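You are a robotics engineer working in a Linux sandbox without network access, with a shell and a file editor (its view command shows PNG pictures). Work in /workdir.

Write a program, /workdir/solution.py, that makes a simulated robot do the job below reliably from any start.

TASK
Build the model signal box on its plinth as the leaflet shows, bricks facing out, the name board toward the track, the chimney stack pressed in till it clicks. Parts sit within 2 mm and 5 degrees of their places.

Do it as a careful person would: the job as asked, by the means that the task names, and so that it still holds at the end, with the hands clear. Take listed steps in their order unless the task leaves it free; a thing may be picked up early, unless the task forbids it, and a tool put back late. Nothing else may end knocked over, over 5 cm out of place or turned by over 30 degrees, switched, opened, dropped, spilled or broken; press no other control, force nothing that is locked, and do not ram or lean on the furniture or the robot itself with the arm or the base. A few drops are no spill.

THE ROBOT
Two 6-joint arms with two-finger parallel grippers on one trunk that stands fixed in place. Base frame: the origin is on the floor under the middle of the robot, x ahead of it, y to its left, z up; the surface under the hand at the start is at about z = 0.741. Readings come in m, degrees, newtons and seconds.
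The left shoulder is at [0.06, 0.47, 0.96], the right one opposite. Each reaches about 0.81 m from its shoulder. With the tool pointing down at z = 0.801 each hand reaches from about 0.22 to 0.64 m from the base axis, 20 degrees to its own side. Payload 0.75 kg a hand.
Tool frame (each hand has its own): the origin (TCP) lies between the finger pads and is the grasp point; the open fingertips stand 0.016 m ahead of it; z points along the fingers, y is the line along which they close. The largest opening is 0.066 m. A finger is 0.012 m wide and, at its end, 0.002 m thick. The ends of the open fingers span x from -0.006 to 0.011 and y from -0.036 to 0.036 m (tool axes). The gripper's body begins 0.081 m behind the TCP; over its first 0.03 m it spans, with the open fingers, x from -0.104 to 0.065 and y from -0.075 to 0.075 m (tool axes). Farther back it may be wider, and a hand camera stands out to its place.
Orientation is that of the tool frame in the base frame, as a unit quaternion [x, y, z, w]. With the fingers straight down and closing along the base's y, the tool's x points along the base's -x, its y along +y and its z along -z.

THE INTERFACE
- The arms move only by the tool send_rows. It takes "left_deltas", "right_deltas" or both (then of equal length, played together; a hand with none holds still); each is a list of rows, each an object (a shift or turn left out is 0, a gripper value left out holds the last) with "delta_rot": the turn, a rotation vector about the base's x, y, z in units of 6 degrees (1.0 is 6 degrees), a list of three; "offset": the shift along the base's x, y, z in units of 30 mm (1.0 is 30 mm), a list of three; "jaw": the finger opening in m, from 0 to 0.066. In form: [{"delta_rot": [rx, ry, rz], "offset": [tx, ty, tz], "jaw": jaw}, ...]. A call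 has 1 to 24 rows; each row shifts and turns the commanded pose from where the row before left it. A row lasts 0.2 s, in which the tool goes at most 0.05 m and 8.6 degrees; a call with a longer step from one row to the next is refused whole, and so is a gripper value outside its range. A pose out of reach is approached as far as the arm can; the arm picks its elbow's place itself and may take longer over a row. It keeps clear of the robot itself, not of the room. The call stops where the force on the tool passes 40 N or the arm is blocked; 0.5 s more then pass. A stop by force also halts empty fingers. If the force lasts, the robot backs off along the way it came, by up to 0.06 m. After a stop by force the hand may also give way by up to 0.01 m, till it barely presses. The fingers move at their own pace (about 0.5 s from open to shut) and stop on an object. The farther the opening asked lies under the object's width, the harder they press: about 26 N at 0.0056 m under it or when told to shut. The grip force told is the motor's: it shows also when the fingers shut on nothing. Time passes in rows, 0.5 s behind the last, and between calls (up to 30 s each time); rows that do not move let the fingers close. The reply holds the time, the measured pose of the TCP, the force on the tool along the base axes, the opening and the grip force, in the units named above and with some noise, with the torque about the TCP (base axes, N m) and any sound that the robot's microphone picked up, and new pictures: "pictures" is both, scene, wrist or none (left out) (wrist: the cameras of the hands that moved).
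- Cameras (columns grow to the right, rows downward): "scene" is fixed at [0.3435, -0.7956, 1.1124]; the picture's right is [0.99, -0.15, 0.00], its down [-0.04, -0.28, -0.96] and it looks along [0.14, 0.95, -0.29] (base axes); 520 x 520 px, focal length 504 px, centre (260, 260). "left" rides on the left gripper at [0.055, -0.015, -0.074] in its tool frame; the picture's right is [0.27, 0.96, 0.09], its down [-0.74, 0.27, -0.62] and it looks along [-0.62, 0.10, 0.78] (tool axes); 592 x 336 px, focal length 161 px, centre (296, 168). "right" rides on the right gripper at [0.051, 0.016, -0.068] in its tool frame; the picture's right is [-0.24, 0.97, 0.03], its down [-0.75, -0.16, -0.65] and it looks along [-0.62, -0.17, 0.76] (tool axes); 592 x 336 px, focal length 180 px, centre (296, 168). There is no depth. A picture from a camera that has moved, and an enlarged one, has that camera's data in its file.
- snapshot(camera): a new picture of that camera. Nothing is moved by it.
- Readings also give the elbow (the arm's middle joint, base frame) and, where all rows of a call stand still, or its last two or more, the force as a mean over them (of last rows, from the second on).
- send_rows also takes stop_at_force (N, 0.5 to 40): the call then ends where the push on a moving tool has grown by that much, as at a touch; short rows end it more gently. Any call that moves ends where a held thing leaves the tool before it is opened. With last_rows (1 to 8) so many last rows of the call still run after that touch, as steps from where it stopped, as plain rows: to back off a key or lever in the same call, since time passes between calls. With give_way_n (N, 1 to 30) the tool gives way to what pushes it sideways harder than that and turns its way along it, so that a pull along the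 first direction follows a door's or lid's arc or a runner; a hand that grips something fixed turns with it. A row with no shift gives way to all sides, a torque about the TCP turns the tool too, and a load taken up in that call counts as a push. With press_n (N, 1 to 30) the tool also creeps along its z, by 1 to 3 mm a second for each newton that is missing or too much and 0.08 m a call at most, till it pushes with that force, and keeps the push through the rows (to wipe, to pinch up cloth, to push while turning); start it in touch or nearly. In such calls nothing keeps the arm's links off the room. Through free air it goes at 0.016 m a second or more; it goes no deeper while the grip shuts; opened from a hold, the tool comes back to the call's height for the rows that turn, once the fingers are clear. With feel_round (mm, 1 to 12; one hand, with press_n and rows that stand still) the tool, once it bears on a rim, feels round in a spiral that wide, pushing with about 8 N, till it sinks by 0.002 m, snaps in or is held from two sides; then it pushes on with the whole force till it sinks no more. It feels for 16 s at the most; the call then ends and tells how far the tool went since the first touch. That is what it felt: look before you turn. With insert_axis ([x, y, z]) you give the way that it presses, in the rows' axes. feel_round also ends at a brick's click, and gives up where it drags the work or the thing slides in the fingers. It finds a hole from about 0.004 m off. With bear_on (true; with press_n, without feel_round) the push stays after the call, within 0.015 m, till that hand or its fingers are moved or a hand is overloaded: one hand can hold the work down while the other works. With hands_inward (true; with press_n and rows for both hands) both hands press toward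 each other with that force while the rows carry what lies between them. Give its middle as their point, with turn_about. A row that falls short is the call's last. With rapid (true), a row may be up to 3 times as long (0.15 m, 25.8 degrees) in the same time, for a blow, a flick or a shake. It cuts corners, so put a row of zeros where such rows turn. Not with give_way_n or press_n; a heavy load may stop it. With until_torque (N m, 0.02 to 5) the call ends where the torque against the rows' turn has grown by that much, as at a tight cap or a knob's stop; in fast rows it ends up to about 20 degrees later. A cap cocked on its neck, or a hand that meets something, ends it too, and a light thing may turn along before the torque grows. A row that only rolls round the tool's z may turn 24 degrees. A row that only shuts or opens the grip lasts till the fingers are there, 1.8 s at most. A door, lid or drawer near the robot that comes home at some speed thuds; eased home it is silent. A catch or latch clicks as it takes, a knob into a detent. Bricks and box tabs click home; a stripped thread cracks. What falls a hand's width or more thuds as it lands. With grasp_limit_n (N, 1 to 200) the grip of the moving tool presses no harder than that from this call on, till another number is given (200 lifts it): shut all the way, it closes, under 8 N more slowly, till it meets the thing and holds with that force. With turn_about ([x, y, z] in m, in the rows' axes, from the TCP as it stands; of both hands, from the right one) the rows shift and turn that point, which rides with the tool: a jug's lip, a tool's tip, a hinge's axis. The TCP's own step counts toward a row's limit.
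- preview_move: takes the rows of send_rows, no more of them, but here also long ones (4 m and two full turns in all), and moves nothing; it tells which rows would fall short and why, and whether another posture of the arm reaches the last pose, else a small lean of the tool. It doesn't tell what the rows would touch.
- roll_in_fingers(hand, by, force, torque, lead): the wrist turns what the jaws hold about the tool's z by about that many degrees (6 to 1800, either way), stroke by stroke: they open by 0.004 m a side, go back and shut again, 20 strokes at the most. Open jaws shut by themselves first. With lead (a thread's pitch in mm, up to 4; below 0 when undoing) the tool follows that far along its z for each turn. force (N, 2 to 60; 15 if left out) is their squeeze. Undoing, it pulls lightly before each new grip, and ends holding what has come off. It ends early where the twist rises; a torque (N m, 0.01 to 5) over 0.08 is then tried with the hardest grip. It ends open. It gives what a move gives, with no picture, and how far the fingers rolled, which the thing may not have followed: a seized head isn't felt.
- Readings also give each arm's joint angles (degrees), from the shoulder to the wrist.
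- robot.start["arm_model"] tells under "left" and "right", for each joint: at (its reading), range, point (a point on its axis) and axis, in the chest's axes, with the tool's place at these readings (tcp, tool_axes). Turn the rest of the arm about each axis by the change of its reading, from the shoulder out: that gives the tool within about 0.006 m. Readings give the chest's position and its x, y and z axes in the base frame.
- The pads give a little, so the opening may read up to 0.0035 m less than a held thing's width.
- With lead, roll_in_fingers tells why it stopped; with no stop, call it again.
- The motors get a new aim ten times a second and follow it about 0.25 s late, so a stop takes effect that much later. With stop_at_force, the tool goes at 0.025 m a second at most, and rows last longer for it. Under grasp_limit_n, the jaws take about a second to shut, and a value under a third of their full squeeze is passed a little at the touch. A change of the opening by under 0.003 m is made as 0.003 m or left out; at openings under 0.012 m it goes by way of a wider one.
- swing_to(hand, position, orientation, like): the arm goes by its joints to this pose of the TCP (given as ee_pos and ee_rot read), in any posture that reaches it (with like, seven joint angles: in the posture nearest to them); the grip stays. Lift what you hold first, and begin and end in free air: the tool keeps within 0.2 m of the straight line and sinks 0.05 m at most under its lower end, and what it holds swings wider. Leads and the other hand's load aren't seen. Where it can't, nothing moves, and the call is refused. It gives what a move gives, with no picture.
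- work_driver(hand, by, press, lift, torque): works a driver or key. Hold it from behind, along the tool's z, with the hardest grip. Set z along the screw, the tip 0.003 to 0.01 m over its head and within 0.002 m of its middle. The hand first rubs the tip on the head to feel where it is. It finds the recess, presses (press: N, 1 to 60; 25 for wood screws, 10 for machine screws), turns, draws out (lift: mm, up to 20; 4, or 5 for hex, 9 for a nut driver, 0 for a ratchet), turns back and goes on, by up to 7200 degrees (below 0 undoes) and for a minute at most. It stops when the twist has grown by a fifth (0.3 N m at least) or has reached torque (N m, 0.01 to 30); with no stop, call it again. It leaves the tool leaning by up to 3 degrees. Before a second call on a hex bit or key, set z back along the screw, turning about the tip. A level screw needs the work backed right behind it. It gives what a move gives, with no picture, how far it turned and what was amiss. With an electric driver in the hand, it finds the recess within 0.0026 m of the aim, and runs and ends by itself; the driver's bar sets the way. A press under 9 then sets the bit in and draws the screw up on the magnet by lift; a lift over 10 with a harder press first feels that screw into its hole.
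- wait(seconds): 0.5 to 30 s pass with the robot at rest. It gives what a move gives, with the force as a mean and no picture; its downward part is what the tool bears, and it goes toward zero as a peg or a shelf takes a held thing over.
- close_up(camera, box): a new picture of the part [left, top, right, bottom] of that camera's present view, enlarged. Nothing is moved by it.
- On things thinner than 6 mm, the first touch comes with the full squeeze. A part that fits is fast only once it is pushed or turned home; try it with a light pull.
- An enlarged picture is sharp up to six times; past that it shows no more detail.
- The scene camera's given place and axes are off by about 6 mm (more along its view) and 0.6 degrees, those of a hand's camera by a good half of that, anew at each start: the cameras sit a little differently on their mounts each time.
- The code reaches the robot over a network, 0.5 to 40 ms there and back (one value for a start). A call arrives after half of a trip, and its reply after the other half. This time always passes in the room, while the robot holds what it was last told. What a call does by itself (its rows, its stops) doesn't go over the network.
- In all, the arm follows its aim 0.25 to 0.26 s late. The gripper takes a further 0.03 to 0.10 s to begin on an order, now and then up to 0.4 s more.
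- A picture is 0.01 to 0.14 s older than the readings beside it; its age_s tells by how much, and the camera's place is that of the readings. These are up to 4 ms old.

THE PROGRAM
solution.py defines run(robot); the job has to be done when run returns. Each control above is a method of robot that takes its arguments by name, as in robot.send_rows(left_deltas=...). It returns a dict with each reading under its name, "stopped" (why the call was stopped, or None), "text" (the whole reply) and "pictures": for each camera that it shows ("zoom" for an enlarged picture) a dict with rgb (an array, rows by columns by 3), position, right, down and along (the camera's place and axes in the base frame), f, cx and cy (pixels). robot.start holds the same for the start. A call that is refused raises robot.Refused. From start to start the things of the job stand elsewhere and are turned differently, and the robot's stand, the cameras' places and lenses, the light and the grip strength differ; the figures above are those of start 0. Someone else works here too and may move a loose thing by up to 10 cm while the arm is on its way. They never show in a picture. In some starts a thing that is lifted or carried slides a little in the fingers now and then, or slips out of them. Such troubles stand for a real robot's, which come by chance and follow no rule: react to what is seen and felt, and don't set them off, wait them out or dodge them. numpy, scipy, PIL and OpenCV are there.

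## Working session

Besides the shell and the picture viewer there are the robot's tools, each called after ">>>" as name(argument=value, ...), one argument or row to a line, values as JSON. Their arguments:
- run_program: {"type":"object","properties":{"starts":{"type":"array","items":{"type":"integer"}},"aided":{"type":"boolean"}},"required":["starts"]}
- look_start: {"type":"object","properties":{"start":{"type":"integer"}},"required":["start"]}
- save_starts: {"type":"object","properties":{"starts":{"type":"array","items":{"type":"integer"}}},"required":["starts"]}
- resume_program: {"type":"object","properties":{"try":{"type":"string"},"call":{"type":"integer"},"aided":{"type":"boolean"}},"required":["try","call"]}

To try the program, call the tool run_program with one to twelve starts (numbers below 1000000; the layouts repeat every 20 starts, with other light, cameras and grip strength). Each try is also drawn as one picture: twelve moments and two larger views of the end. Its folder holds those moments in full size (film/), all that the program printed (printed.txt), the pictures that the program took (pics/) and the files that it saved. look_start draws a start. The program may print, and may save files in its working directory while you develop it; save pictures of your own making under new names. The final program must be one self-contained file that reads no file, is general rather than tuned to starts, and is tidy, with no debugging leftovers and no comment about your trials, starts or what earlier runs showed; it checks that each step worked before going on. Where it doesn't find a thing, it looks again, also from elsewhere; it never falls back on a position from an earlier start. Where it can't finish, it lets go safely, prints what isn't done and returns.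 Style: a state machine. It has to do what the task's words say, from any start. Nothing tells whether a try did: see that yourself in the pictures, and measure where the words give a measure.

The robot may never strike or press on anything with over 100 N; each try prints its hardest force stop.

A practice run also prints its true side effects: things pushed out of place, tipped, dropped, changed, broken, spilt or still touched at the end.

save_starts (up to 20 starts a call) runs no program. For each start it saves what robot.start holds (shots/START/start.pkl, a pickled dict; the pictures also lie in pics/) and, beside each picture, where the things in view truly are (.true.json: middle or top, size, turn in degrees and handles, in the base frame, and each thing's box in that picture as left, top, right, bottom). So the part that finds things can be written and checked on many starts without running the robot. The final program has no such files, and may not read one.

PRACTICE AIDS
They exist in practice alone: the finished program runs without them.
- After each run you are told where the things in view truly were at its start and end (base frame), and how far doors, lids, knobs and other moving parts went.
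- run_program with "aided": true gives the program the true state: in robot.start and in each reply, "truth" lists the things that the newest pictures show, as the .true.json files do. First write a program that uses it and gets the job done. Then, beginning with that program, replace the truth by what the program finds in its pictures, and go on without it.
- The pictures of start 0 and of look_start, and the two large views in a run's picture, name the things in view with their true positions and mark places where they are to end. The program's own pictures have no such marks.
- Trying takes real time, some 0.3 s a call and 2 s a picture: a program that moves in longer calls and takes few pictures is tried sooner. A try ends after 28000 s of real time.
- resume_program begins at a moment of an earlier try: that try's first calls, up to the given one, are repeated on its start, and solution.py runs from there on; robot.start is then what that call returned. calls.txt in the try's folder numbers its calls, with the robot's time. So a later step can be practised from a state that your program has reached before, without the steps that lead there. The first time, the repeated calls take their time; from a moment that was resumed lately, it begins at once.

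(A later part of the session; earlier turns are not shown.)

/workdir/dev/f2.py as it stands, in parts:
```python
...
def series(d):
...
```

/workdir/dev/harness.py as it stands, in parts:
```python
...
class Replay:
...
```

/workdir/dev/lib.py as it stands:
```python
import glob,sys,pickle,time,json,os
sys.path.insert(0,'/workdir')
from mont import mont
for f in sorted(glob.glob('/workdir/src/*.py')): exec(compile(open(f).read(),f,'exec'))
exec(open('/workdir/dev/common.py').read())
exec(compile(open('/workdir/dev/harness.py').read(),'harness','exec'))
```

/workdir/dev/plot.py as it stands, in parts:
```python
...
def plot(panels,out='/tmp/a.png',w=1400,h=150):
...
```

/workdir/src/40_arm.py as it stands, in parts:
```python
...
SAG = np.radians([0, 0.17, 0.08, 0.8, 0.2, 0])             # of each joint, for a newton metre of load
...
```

View /tmp/a.png

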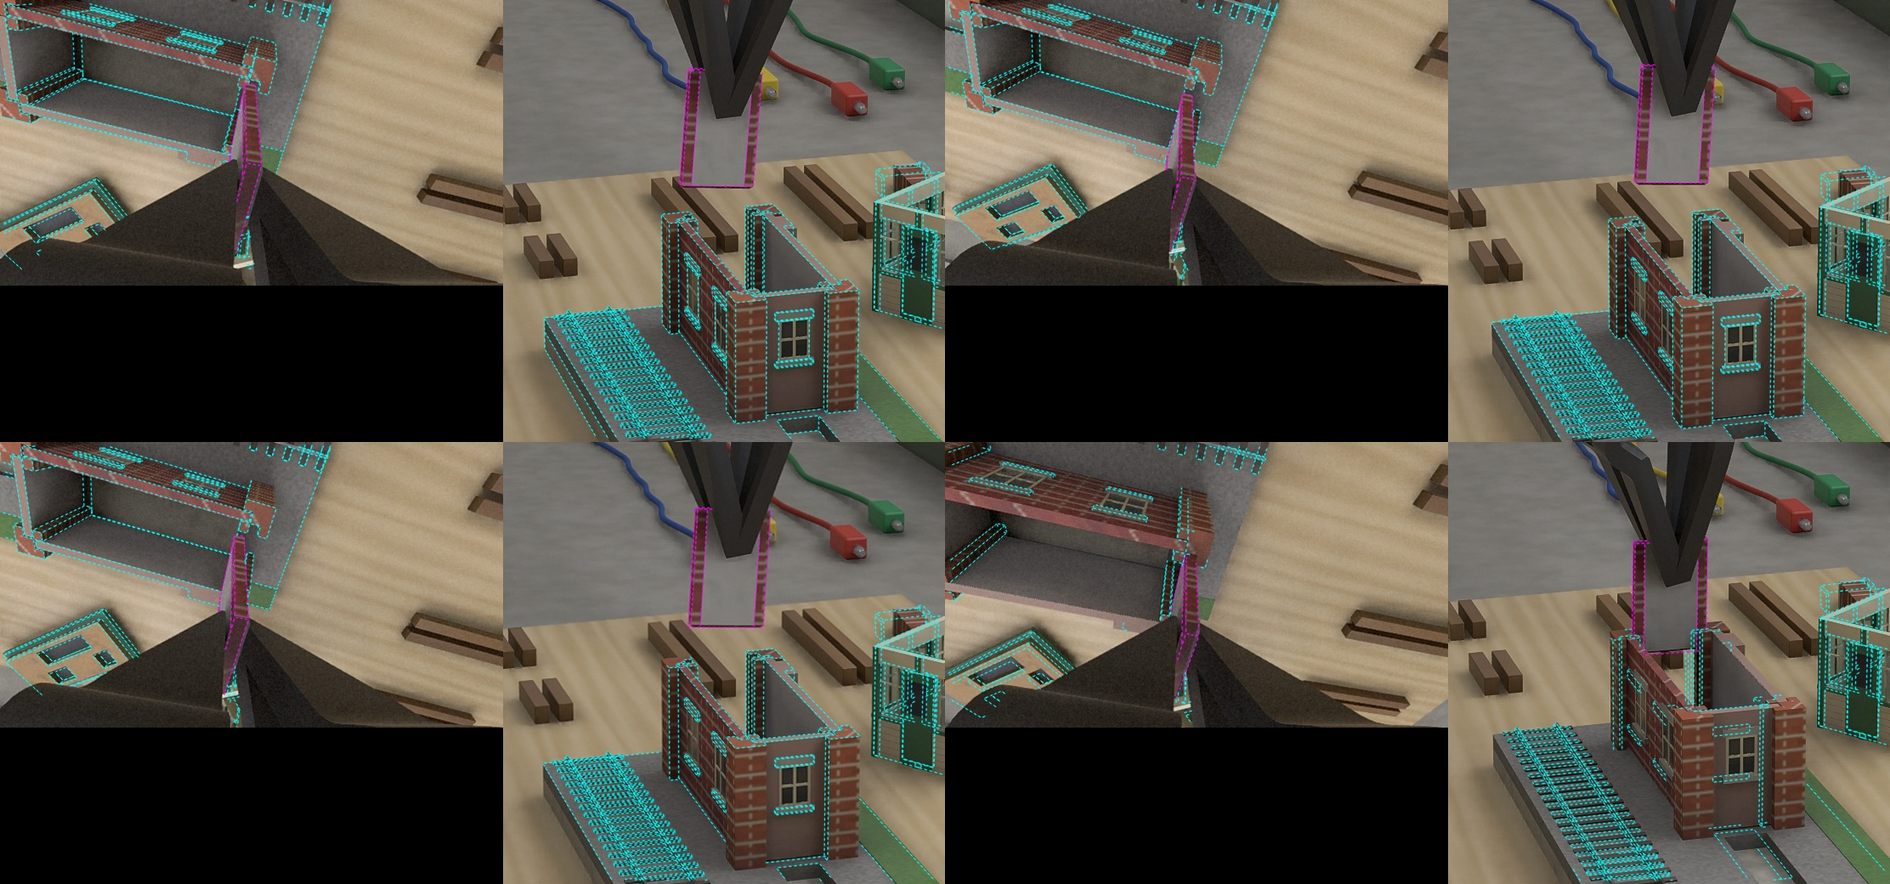

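```bash
cd /workdir && cat dev/f2.py dev/f6.py dev/plot.py; tail -5 runs/015_start19/calls.txt; ls -la --time-style=full-iso runs/015_start19/pics | sed -n '4p;$p'
```

```text
from lib import *
def series(d):
    r=Replay(d);arms={n:Arm(r,n) for n in('left','right')};out=[]
    for n,k,a,rep in r.log:
        if k!='send_rows': continue
        nm='left' if 'left_deltas' in a else 'right';A=arms[nm];path=[A.command]
        for row in a[nm+'_deltas']:
            A.command=pose(rot(np.radians(6*np.array(row.get('delta_rot',[0,0,0]))))@A.command[:3,:3],A.command[:3,3]+30*np.array(row.get('offset',[0,0,0])));path.append(A.command)
        A._take(rep)
        if 'press_n' in a or rep['stopped']: A.command=A.reading;continue
        J=np.array([np.r_[(A.forward(A.q+e)[:3,3]-A.reading[:3,3])/1000,rotvec(A.forward(A.q+e)[:3,:3]@A.reading[:3,:3].T)]/1e-5 for e in np.eye(6)*1e-5])
        tau=J@np.r_[rep[nm+'_ft_force'],rep[nm+'_ft_torque']]
        out.append(dict(n=n,arm=nm,q=A.q,aim=A.aim,tau=tau,g=A.loads(A.q),path=A.inverse(np.array(path)),J=J,e=np.r_[A.command[:3,3]-A.reading[:3,3],np.degrees(rotvec(A.command[:3,:3]@A.reading[:3,:3].T))],clock=rep['clock']))
    return out
if __name__=='__main__':
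  for o in series('013_start13'):
    if o['n']>86 or o['n']<25: print(o['n'],len(o['path'])-1,'dq',fmt(np.degrees(o['path'][-1]-o['path'][max(-8,-len(o['path']))])),'lag',fmt(np.degrees(o['aim']-o['q'])),'tau',fmt(-o['tau']),'g',fmt(o['g'][1:5]))
from f2 import *
from plot import plot
from scipy.optimize import least_squares
d='014_start13';S=series(d);r=Replay(d);A=Arm(r,'left');R={l[0]:l[3] for l in r.log}
O=[o for o in S if o['arm']=='left'][4:]
q=np.degrees([o['q'] for o in O]);a=np.degrees([o['aim'] for o in O]);F=np.array([R[o['n']]['left_ft_force']+R[o['n']]['left_ft_torque'] for o in O])
qj=np.array([R[o['n']]['left_joint angles'] for o in O])[:,[0,1,3,4,5,6]]*[-1,1,1,-1,1,-1]
print('joint reading - inverse',(qj-q).mean(0),(qj-q).std(0))
def pred(x): return np.clip(q[:-1],a[1:]-x[:6]-abs(x[6:]),a[1:]-x[:6]+abs(x[6:]))
f=least_squares(lambda x:(pred(x)-q[1:]).ravel(),np.r_[(a-q).mean(0),np.ones(6)*.2]);print(f.x);E=pred(f.x)-q[1:];print('rms',E.std(0));print(np.corrcoef(E.T))
Rz=rot(Z*O[0]['q'][0]);J=O[0]['J']
C=np.c_[np.radians(E)@J[:,:3]@Rz*1000,E@J[:,3:]@Rz];print('radial,tang,z',C.std(0),'autocorr',[np.corrcoef(C[1:,j],C[:-1,j])[0,1].round(2) for j in range(6)])
e=np.array([o['e'] for o in O]);e=np.c_[e[:,:3]@Rz,e[:,3:]@Rz];F=np.c_[F[:,:3]@Rz,F[:,3:]@Rz]
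plot([(n,[e[:,j]-e[:,j].mean(),(F[:,j]-F[:,j].mean())/F[:,j].std()*e[:,j].std()]) for j,n in enumerate('radial tang z roll pitch yaw'.split())],h=130);print(F.std(0))
import numpy as np,cv2
COL=[(200,0,0),(0,140,0),(0,0,220),(0,150,200),(160,0,160),(90,90,90)]
def plot(panels,out='/tmp/a.png',w=1400,h=150):
    ims=[]
    for title,ys in panels:
        im=np.full((h,w,3),255,np.uint8);lo=min(map(np.min,ys));hi=max(map(np.max,ys))
        f=lambda y:(h-6-(y-lo)/(hi-lo+1e-9)*(h-12))
        cv2.line(im,(0,int(f(0))),(w,int(f(0))),(200,200,200))
        for y,c in zip(ys,COL):
            p=np.c_[np.linspace(40,w-5,len(y)),f(np.array(y))].round().astype(np.int32);cv2.polylines(im,[p],False,c,1,cv2.LINE_AA)
            for a in p: cv2.circle(im,tuple(a),1,c,-1)
        cv2.putText(im,f'{hi:.2f} {title}',(2,12),0,.4,(0,0,0));cv2.putText(im,f'{lo:.2f}',(2,h-4),0,.4,(0,0,0));im[-1]=0
        ims.append(im)
    cv2.imwrite(out,np.vstack(ims))
410 828.7 s close_up
411 836.0 s send_rows
412 841.3 s send_rows
413 846.8 s send_rows
414 849.3 s send_rows
-rw-r--r-- 1 agent agent    199 1970-01-01 00:00:00.000000000 +0000 000_left.json
-rw-r--r-- 1 agent agent 427866 1970-01-01 00:00:00.000000000 +0000 460_zoom.png
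```

```bash
cd /workdir/dev && export OMP_NUM_THREADS=1 && cat > f7.py <<'E'
from f2 import *
# for joints that clearly moved at the end of a call: residual (aim-q) by direction
for d in sys.argv[1:]:
  S=series(d)
  for arm in('left','right'):
    O=[o for o in S if o['arm']==arm]
    rows=[]
    for p,o in zip(O,O[1:]):
        if len(o['path'])<4: continue
        step=o['path'][-1]-o['path'][-3]
        if np.abs(o['path'][-1]-o['path'][-2]).max()>1e-9: continue
        rows.append((np.sign(step)*(np.sign(step)==np.sign(o['q']-p['q']))*(np.abs(o['q']-p['q'])>np.radians(.1)),np.degrees(o['aim']-o['q']+SAG*o['g']),o['g'],o['n'],np.degrees(np.abs(step)),o['tau']))
    s,e,g,n,v,tau=map(np.array,zip(*rows))
    print(d,arm,len(s))
    for j in range(6):
        t=''
        for sg in(1,-1):
          for slow in (1,0):
            k=(s[:,j]==sg)&((v.max(1)<.7)==slow)
            if k.sum()>3: t+=f' | {sg:+d}{"s" if slow else "f"} n{k.sum():3d} {np.median(e[k,j]):5.2f} ±{1.48*np.median(abs(e[k,j]-np.median(e[k,j]))):.2f}'
        print('  j',j+1,f'g {g[:,j].mean():.1f}',t)
E
python f7.py 015_start13 015_start19
```

```text
015_start13 left 148
  j 1 g 0.0  | +1s n 24  0.08 ±0.17 | -1s n 20 -0.22 ±0.11
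  j 2 g 7.1  | +1s n 80  0.64 ±0.32 | -1s n 10 -1.11 ±0.21 | -1f n  7 -0.76 ±0.38
  j 3 g 3.2  | +1s n 70  1.00 ±0.72 | +1f n  4  0.31 ±0.67 | -1s n 19  0.18 ±0.86 | -1f n  7 -0.08 ±0.28
  j 4 g 0.0  | +1s n 34  0.09 ±0.19 | +1f n  5 -0.22 ±0.12 | -1s n 46 -0.17 ±0.16 | -1f n  4  0.07 ±0.08
  j 5 g 0.1  | +1s n 19 -0.42 ±0.59 | +1f n  7 -0.24 ±0.38 | -1s n 84 -0.79 ±0.57 | -1f n  4 -0.08 ±0.36
  j 6 g 0.0  | +1s n 45  0.10 ±0.23 | -1s n 40 -0.26 ±0.44 | -1f n  6  0.15 ±0.38
015_start13 right 14
  j 1 g 0.0 
  j 2 g 7.1 
  j 3 g 3.5 
  j 4 g 0.0 
  j 5 g 0.1 
  j 6 g 0.0 
015_start19 left 122
  j 1 g 0.0  | +1s n 21  0.08 ±0.13 | -1s n  9 -0.21 ±0.09
  j 2 g 7.7  | +1s n 64  0.87 ±0.27 | -1s n  8 -0.64 ±0.24 | -1f n  9 -0.83 ±0.10
  j 3 g 3.4  | +1s n 54  0.20 ±0.29 | +1f n  4  0.30 ±0.04 | -1s n 16 -0.52 ±0.30 | -1f n 11 -0.80 ±0.38
  j 4 g 0.0  | +1s n 18  0.34 ±0.21 | +1f n  8  0.42 ±0.34 | -1s n 37 -0.04 ±0.38 | -1f n  4  0.05 ±0.52
  j 5 g 0.1  | +1s n 10  0.36 ±0.23 | +1f n 11  0.50 ±0.39 | -1s n 63 -0.12 ±0.30 | -1f n  4 -0.22 ±0.11
  j 6 g 0.0  | +1s n 34 -0.11 ±0.41 | +1f n  5  0.22 ±0.26 | -1s n 19 -0.25 ±0.25 | -1f n  9 -0.26 ±0.18
015_start19 right 63
  j 1 g 0.0  | -1s n  8  0.52 ±0.28
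  j 2 g 7.3  | +1s n 17  0.75 ±0.15 | +1f n  5  0.46 ±0.09 | -1s n  6 -1.09 ±0.35
  j 3 g 3.3  | +1s n 22  0.31 ±0.40 | -1s n  6 -0.54 ±0.32
  j 4 g -0.0  | +1s n 19 -0.36 ±0.39 | +1f n  4 -0.09 ±0.38 | -1s n 10 -0.25 ±0.43
  j 5 g 0.1  | +1s n  7 -0.16 ±0.47 | -1s n 29 -0.26 ±0.72
  j 6 g 0.0  | +1s n 15  0.61 ±0.86 | -1s n 12  0.24 ±0.37
```

```bash
cd /workdir/dev && export OMP_NUM_THREADS=1 && cat > f8.py <<'E'
from f2 import *
from plot import plot
d=sys.argv[1];S=series(d);O=[o for o in S if o['arm']=='left']
P=[]
e=np.array([np.degrees(o['aim']-o['q']+SAG*o['g']) for o in O]);tau=np.array([o['tau'] for o in O])
for j in range(6):
    k=np.polyfit(np.diff(tau[:,j]),np.diff(e[:,j]),1)[0]
    P.append((f'j{j+1} k={k:.2f}',[e[:,j],k*tau[:,j],e[:,j]-k*tau[:,j]]))
plot(P,h=160);print([o['n'] for o in O][::10])
E
python f8.py 015_start13
```

```text
[1, 26, 48, 105, 118, 138, 151, 164, 178, 194, 213, 226, 238, 259, 271, 284, 298, 312, 326, 346, 358]
```

View /tmp/a.png

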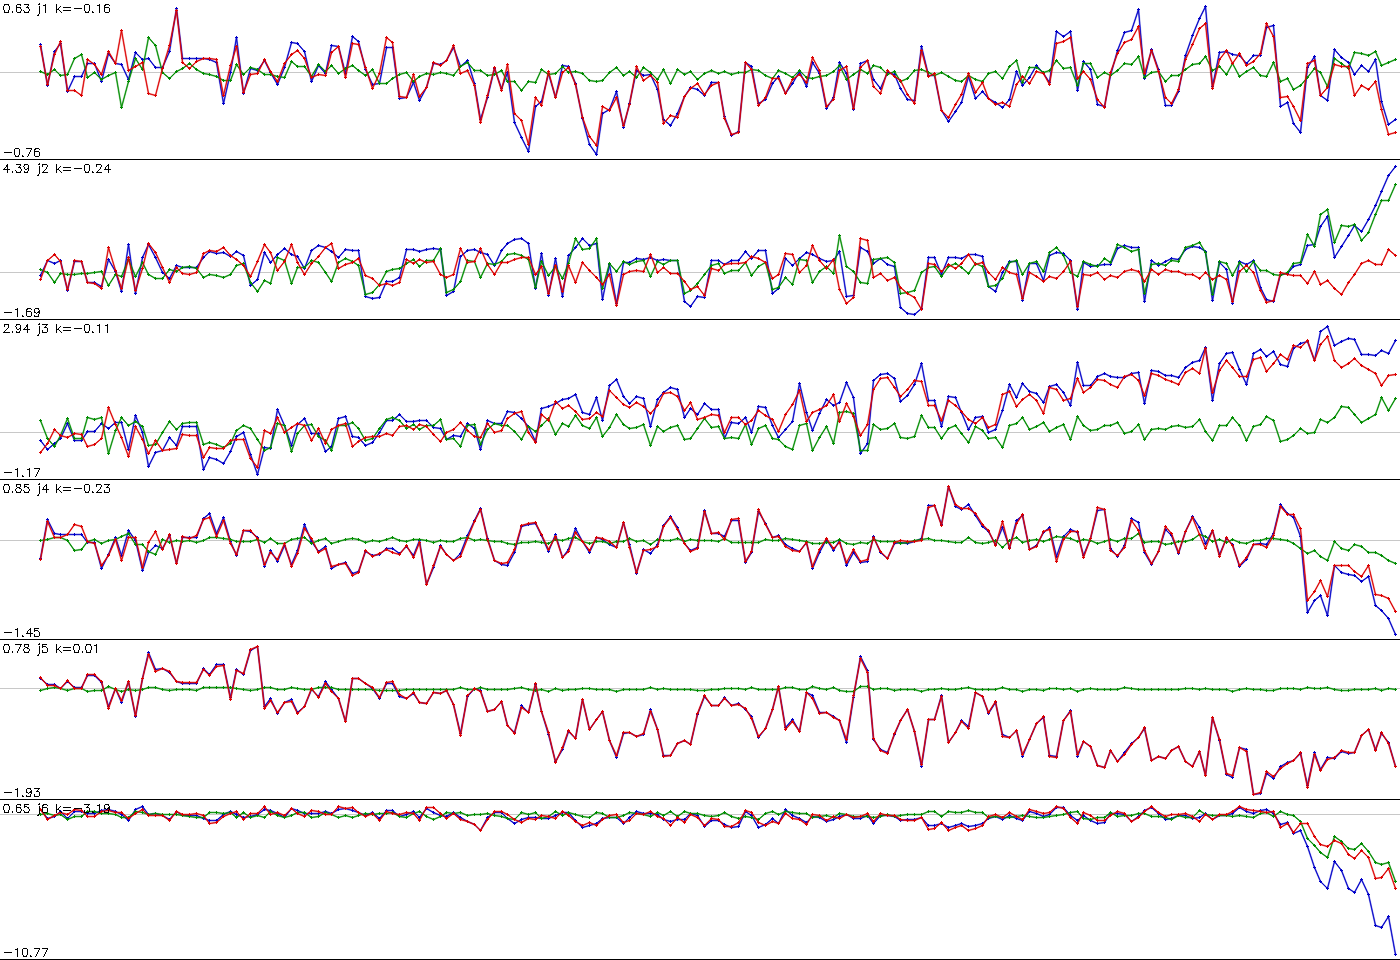

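```bash
cd /workdir/dev && export OMP_NUM_THREADS=1 && cat > f9.py <<'E'
from f2 import *
from plot import plot
P=[]
for d in sys.argv[1:]:
  S=series(d);O=[o for o in S if o['arm']=='left'][:186]
  e=np.array([(o['aim']-o['q']+SAG*o['g'])@o['J']*[1000,1000,1000,57.3,57.3,57.3] for o in O])
  for j in range(3): P.append((f'{d} {"xyz"[j]}',[e[:,j]]))
  P.append(('rot',list(e[:,3:].T)))
plot(P,h=130)
r=Replay(d)
for l in r.log[112:114]: print(l[1],l[2],l[3]['text'],list(l[3]))
E
python f9.py 015_start13 015_start19
```

```text
send_rows {'left_deltas': [{'offset': [0.07296345320779286, 0.018179779122360646, 0.34331816925312447], 'delta_rot': [-0.16704977007538482, -0.07106961550897717, -0.0005735557355989062]}, {'offset': [-0.00331888782364634, -0.008193710872885637, -0.03172469652954533], 'delta_rot': [-0.031375134763697896, 0.008291314794451181, 0.0009341847818149776]}, {'offset': [-0.0032774906262640494, -0.008027303426224819, -0.031616747795286906], 'delta_rot': [-0.03133245304312549, 0.008166268719887704, 0.0012292086327641849]}, {'offset': [-0.003234503122183696, -0.007859966939274207, -0.031509207601698105], 'delta_rot': [-0.03128784744561842, 0.008040485165923135, 0.0015239013903596919]}, {'offset': [-0.003189944187857918, -0.007691694613315766, -0.03140209031302372], 'delta_rot': [-0.031241314622996143, 0.007913972002300282, 0.0018182503122801492]}, {'offset': [0.0, 0.0, 0.0], 'delta_rot': [0.0, 0.0, 0.0]}]} clock: 211.6
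left_ee_pos: [0.4072, 0.013, 0.8722]
left_ee_rot: [0.704, -0.702, 0.103, 0.049]
left_ft_force: [8.8, -11.1, 0.6]
left_ft_torque: [0.29, 0.12, -0.06]
left_grip_width: 0.0022
left_gripper_force: 23.6
left_joint angles: [51.3, 41.0, 0.0, 64.6, 4.8, 62.0, 139.6]
left_elbow: [0.2112, 0.2808, 1.147]
right_ee_pos: [0.3518, -0.4185, 1.2018]
right_ee_rot: [-0.085, 0.955, 0.023, 0.285]
right_ft_force: [1.0, 0.7, 5.1]
right_ft_torque: [-0.14, 0.22, -0.05]
right_grip_width: 0.066
right_gripper_force: 0.0
right_joint angles: [10.2, -28.3, 0.0, 95.4, -0.3, 79.7, 0.0]
right_elbow: [-0.0282, -0.4861, 1.252]
left joints allow a turn about the tool's z of: [310.0, -30.0]
chest position: [-0.0, -0.0001, 0.9601]
chest axes: [[1.0, 0.0, 0.0], [0.0, 1.0, 0.0], [0.0, 0.0, 1.0]] ['stopped', 'text', 'clock', 'left_ee_pos', 'left_ee_rot', 'left_ft_force', 'left_ft_torque', 'left_grip_width', 'left_gripper_force', 'left_joint angles', 'left_elbow', 'right_ee_pos', 'right_ee_rot', 'right_ft_force', 'right_ft_torque', 'right_grip_width', 'right_gripper_force', 'right_joint angles', 'right_elbow', "left joints allow a turn about the tool's z of", 'chest position', 'chest axes', 'truth', 'pictures']
send_rows {'left_deltas': [{'offset': [-0.007886952166874532, 0.03076025608102621, -0.3265891532951893], 'delta_rot': [0.15309559325075664, 0.07534011928218927, 0.016496370951776196]}, {'offset': [0.004061984646964826, 0.010946356236750176, -0.02855311142808432], 'delta_rot': [0.005575735990990605, -0.0011380346680797688, 0.01181494169388314]}, {'offset': [0.004010645507402918, 0.010993800468110255, -0.028533268981451934], 'delta_rot': [0.005569917695345328, -0.0011402315855161922, 0.011785997744156321]}, {'offset': [0.003959257757096187, 0.01104111074757815, -0.02851327054727714], 'delta_rot': [0.005564046758758924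, -0.0011423347733684485, 0.01175706645994465]}, {'offset': [0.003907821800318819, 0.011088286837097883, -0.028493116428577044], 'delta_rot': [0.005558123188190232, -0.0011443442515214728, 0.011728148225226234]}, {'offset': [0.0, 0.0, 0.0], 'delta_rot': [0.0, 0.0, 0.0]}]} clock: 213.3
left_ee_pos: [0.4075, 0.0158, 0.8663]
left_ee_rot: [0.706, -0.699, 0.102, 0.048]
left_ft_force: [-7.7, 7.8, 0.2]
left_ft_torque: [-0.16, -0.28, -0.02]
left_grip_width: 0.0022
left_gripper_force: 23.7
left_joint angles: [51.1, 41.1, 0.0, 65.6, 4.8, 61.2, 139.8]
left_elbow: [0.2122, 0.282, 1.147]
right_ee_pos: [0.3518, -0.4185, 1.2018]
right_ee_rot: [-0.085, 0.955, 0.023, 0.285]
right_ft_force: [1.9, 0.1, 4.7]
right_ft_torque: [-0.14, 0.23, -0.03]
right_grip_width: 0.066
right_gripper_force: 0.2
right_joint angles: [10.2, -28.3, 0.0, 95.4, -0.3, 79.7, 0.0]
right_elbow: [-0.0282, -0.4861, 1.252]
left joints allow a turn about the tool's z of: [310.0, -30.0]
chest position: [-0.0, -0.0001, 0.9601]
chest axes: [[1.0, 0.0, 0.0], [0.0, 1.0, 0.0], [0.0, 0.0, 1.0]] ['stopped', 'text', 'clock', 'left_ee_pos', 'left_ee_rot', 'left_ft_force', 'left_ft_torque', 'left_grip_width', 'left_gripper_force', 'left_joint angles', 'left_elbow', 'right_ee_pos', 'right_ee_rot', 'right_ft_force', 'right_ft_torque', 'right_grip_width', 'right_gripper_force', 'right_joint angles', 'right_elbow', "left joints allow a turn about the tool's z of", 'chest position', 'chest axes', 'truth', 'pictures']
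```

View /tmp/a.png

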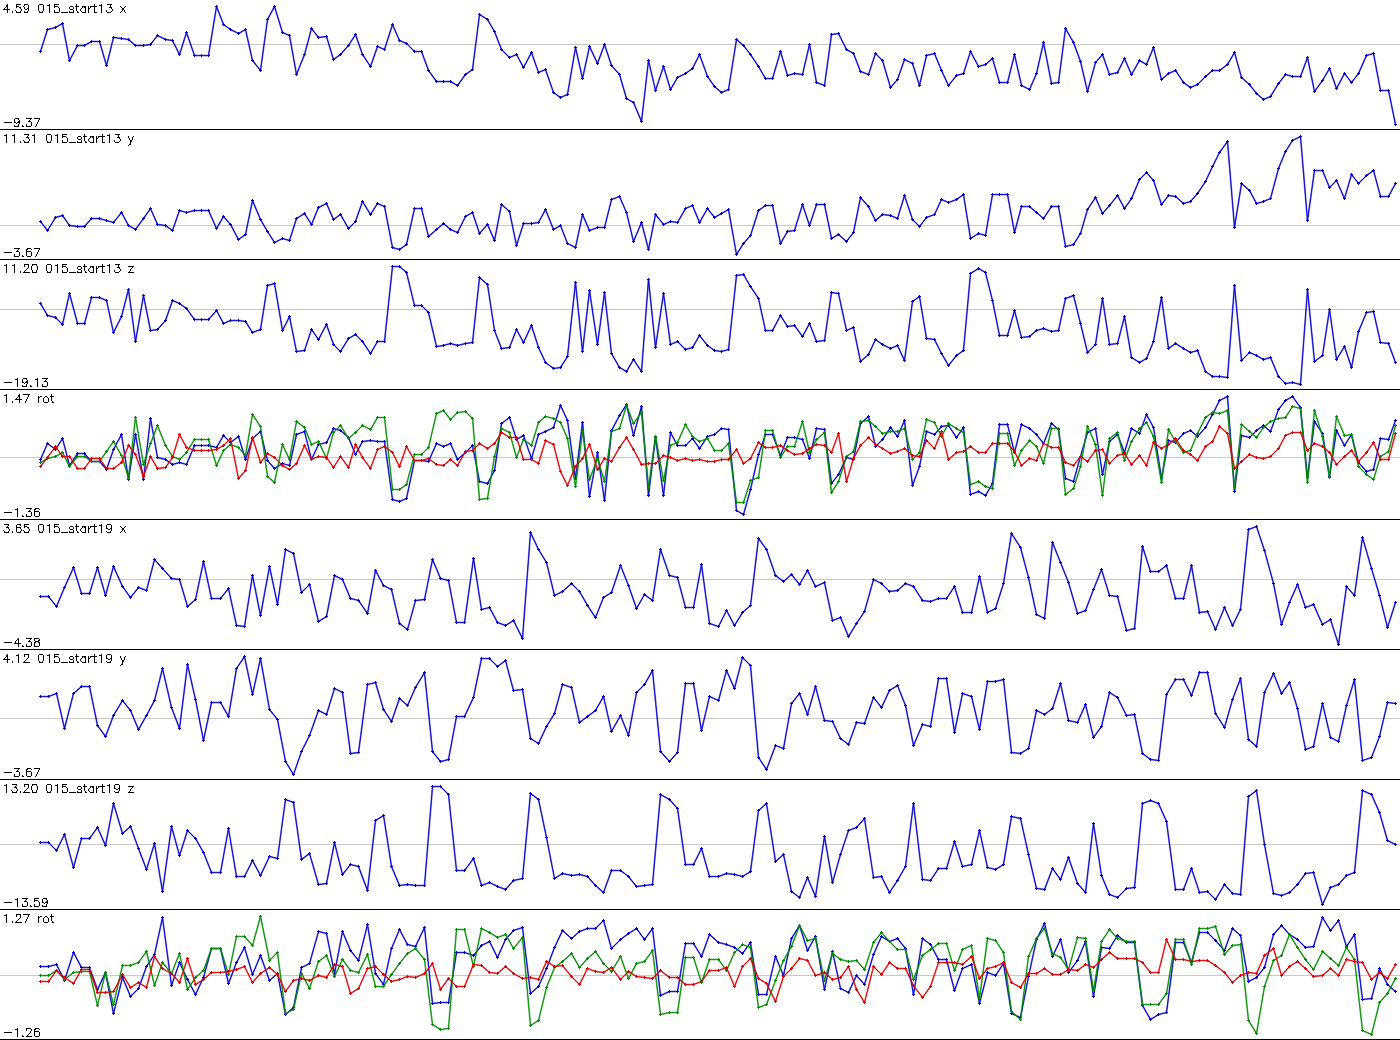

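```bash
cd /workdir/dev && export OMP_NUM_THREADS=1 && cat e3.py && python f6.py && cat > f10.py <<'E'
from f2 import *
from plot import plot
d='014_start13';S=series(d);O=[o for o in S if o['arm']=='left'][4:]
q=np.degrees([o['q'] for o in O]);a=np.degrees([o['aim'] for o in O])
plot([(f'j{j+1}',[a[:,j],q[:,j]]) for j in range(6)],h=170)
E
python f10.py
```

```text
def run(robot):
    global TAP
    TAP=Tap(robot)
    try:
        rng=np.random.default_rng(0)
        arms={n:Arm(TAP,n) for n in('left','right')}
        for a in arms.values():
            a._send([{}]*2);a._send([{'offset':[0,0,0.001]}]*5)
        for a in arms.values(): a.drive(a.ramp(a.aim,a.home))
        a=arms['left']
        q=a.inverse(shift((400,20,880))@turn(X,-10)@turn(Z,-90)@DOWN)
        a.drive(a.ramp(a.aim,q));q=q-np.radians([0,5,0,0,0,0]);a.drive(a.ramp(a.aim,q))
        for k in range(5): a.drive([q+np.radians(.01*(-1)**i) for i in range(10)])
        for step,n,rows in ((.1,25,1),(.4,8,1),(.4,8,4),(1.5,4,1),(1.5,4,8)):
            for sg in (1,-1):
                for k in range(n):
                    q1=q+np.radians(sg*step*np.array([1,1,-1,1,1,1]));a.drive(list(np.linspace(q,q1,rows+1)[1:]));q=q1
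        for j in range(6):
            for sg in (1,-1):
                for k in range(8):
                    q=q+np.radians(sg*.25*np.eye(6)[j]);a.drive([q])
    finally: save_log()
joint reading - inverse [-0.01  0.01 -0.03  0.05  0.05  0.02] [0.03 0.05 0.09 0.06 0.09 0.06]
[-0.02 -1.58 -0.16 -0.1  -0.09 -0.04  0.16  0.9   0.3   0.21  0.15  0.2 ]
rms [0.08 0.09 0.19 0.11 0.21 0.12]
[[ 1.    0.02  0.03 -0.39 -0.    0.49]
 [ 0.02  1.   -0.69 -0.07  0.53  0.05]
 [ 0.03 -0.69  1.    0.   -0.74  0.07]
 [-0.39 -0.07  0.    1.   -0.04 -0.32]
 [-0.    0.53 -0.74 -0.04  1.   -0.08]
 [ 0.49  0.05  0.07 -0.32 -0.08  1.  ]]
radial,tang,z [0.54 0.69 0.75 0.11 0.16 0.1 ] autocorr [np.float64(0.13), np.float64(0.32), np.float64(0.19), np.float64(0.04), np.float64(0.07), np.float64(0.08)]
[12.89  0.73  1.94  0.1   0.21  0.05]
```

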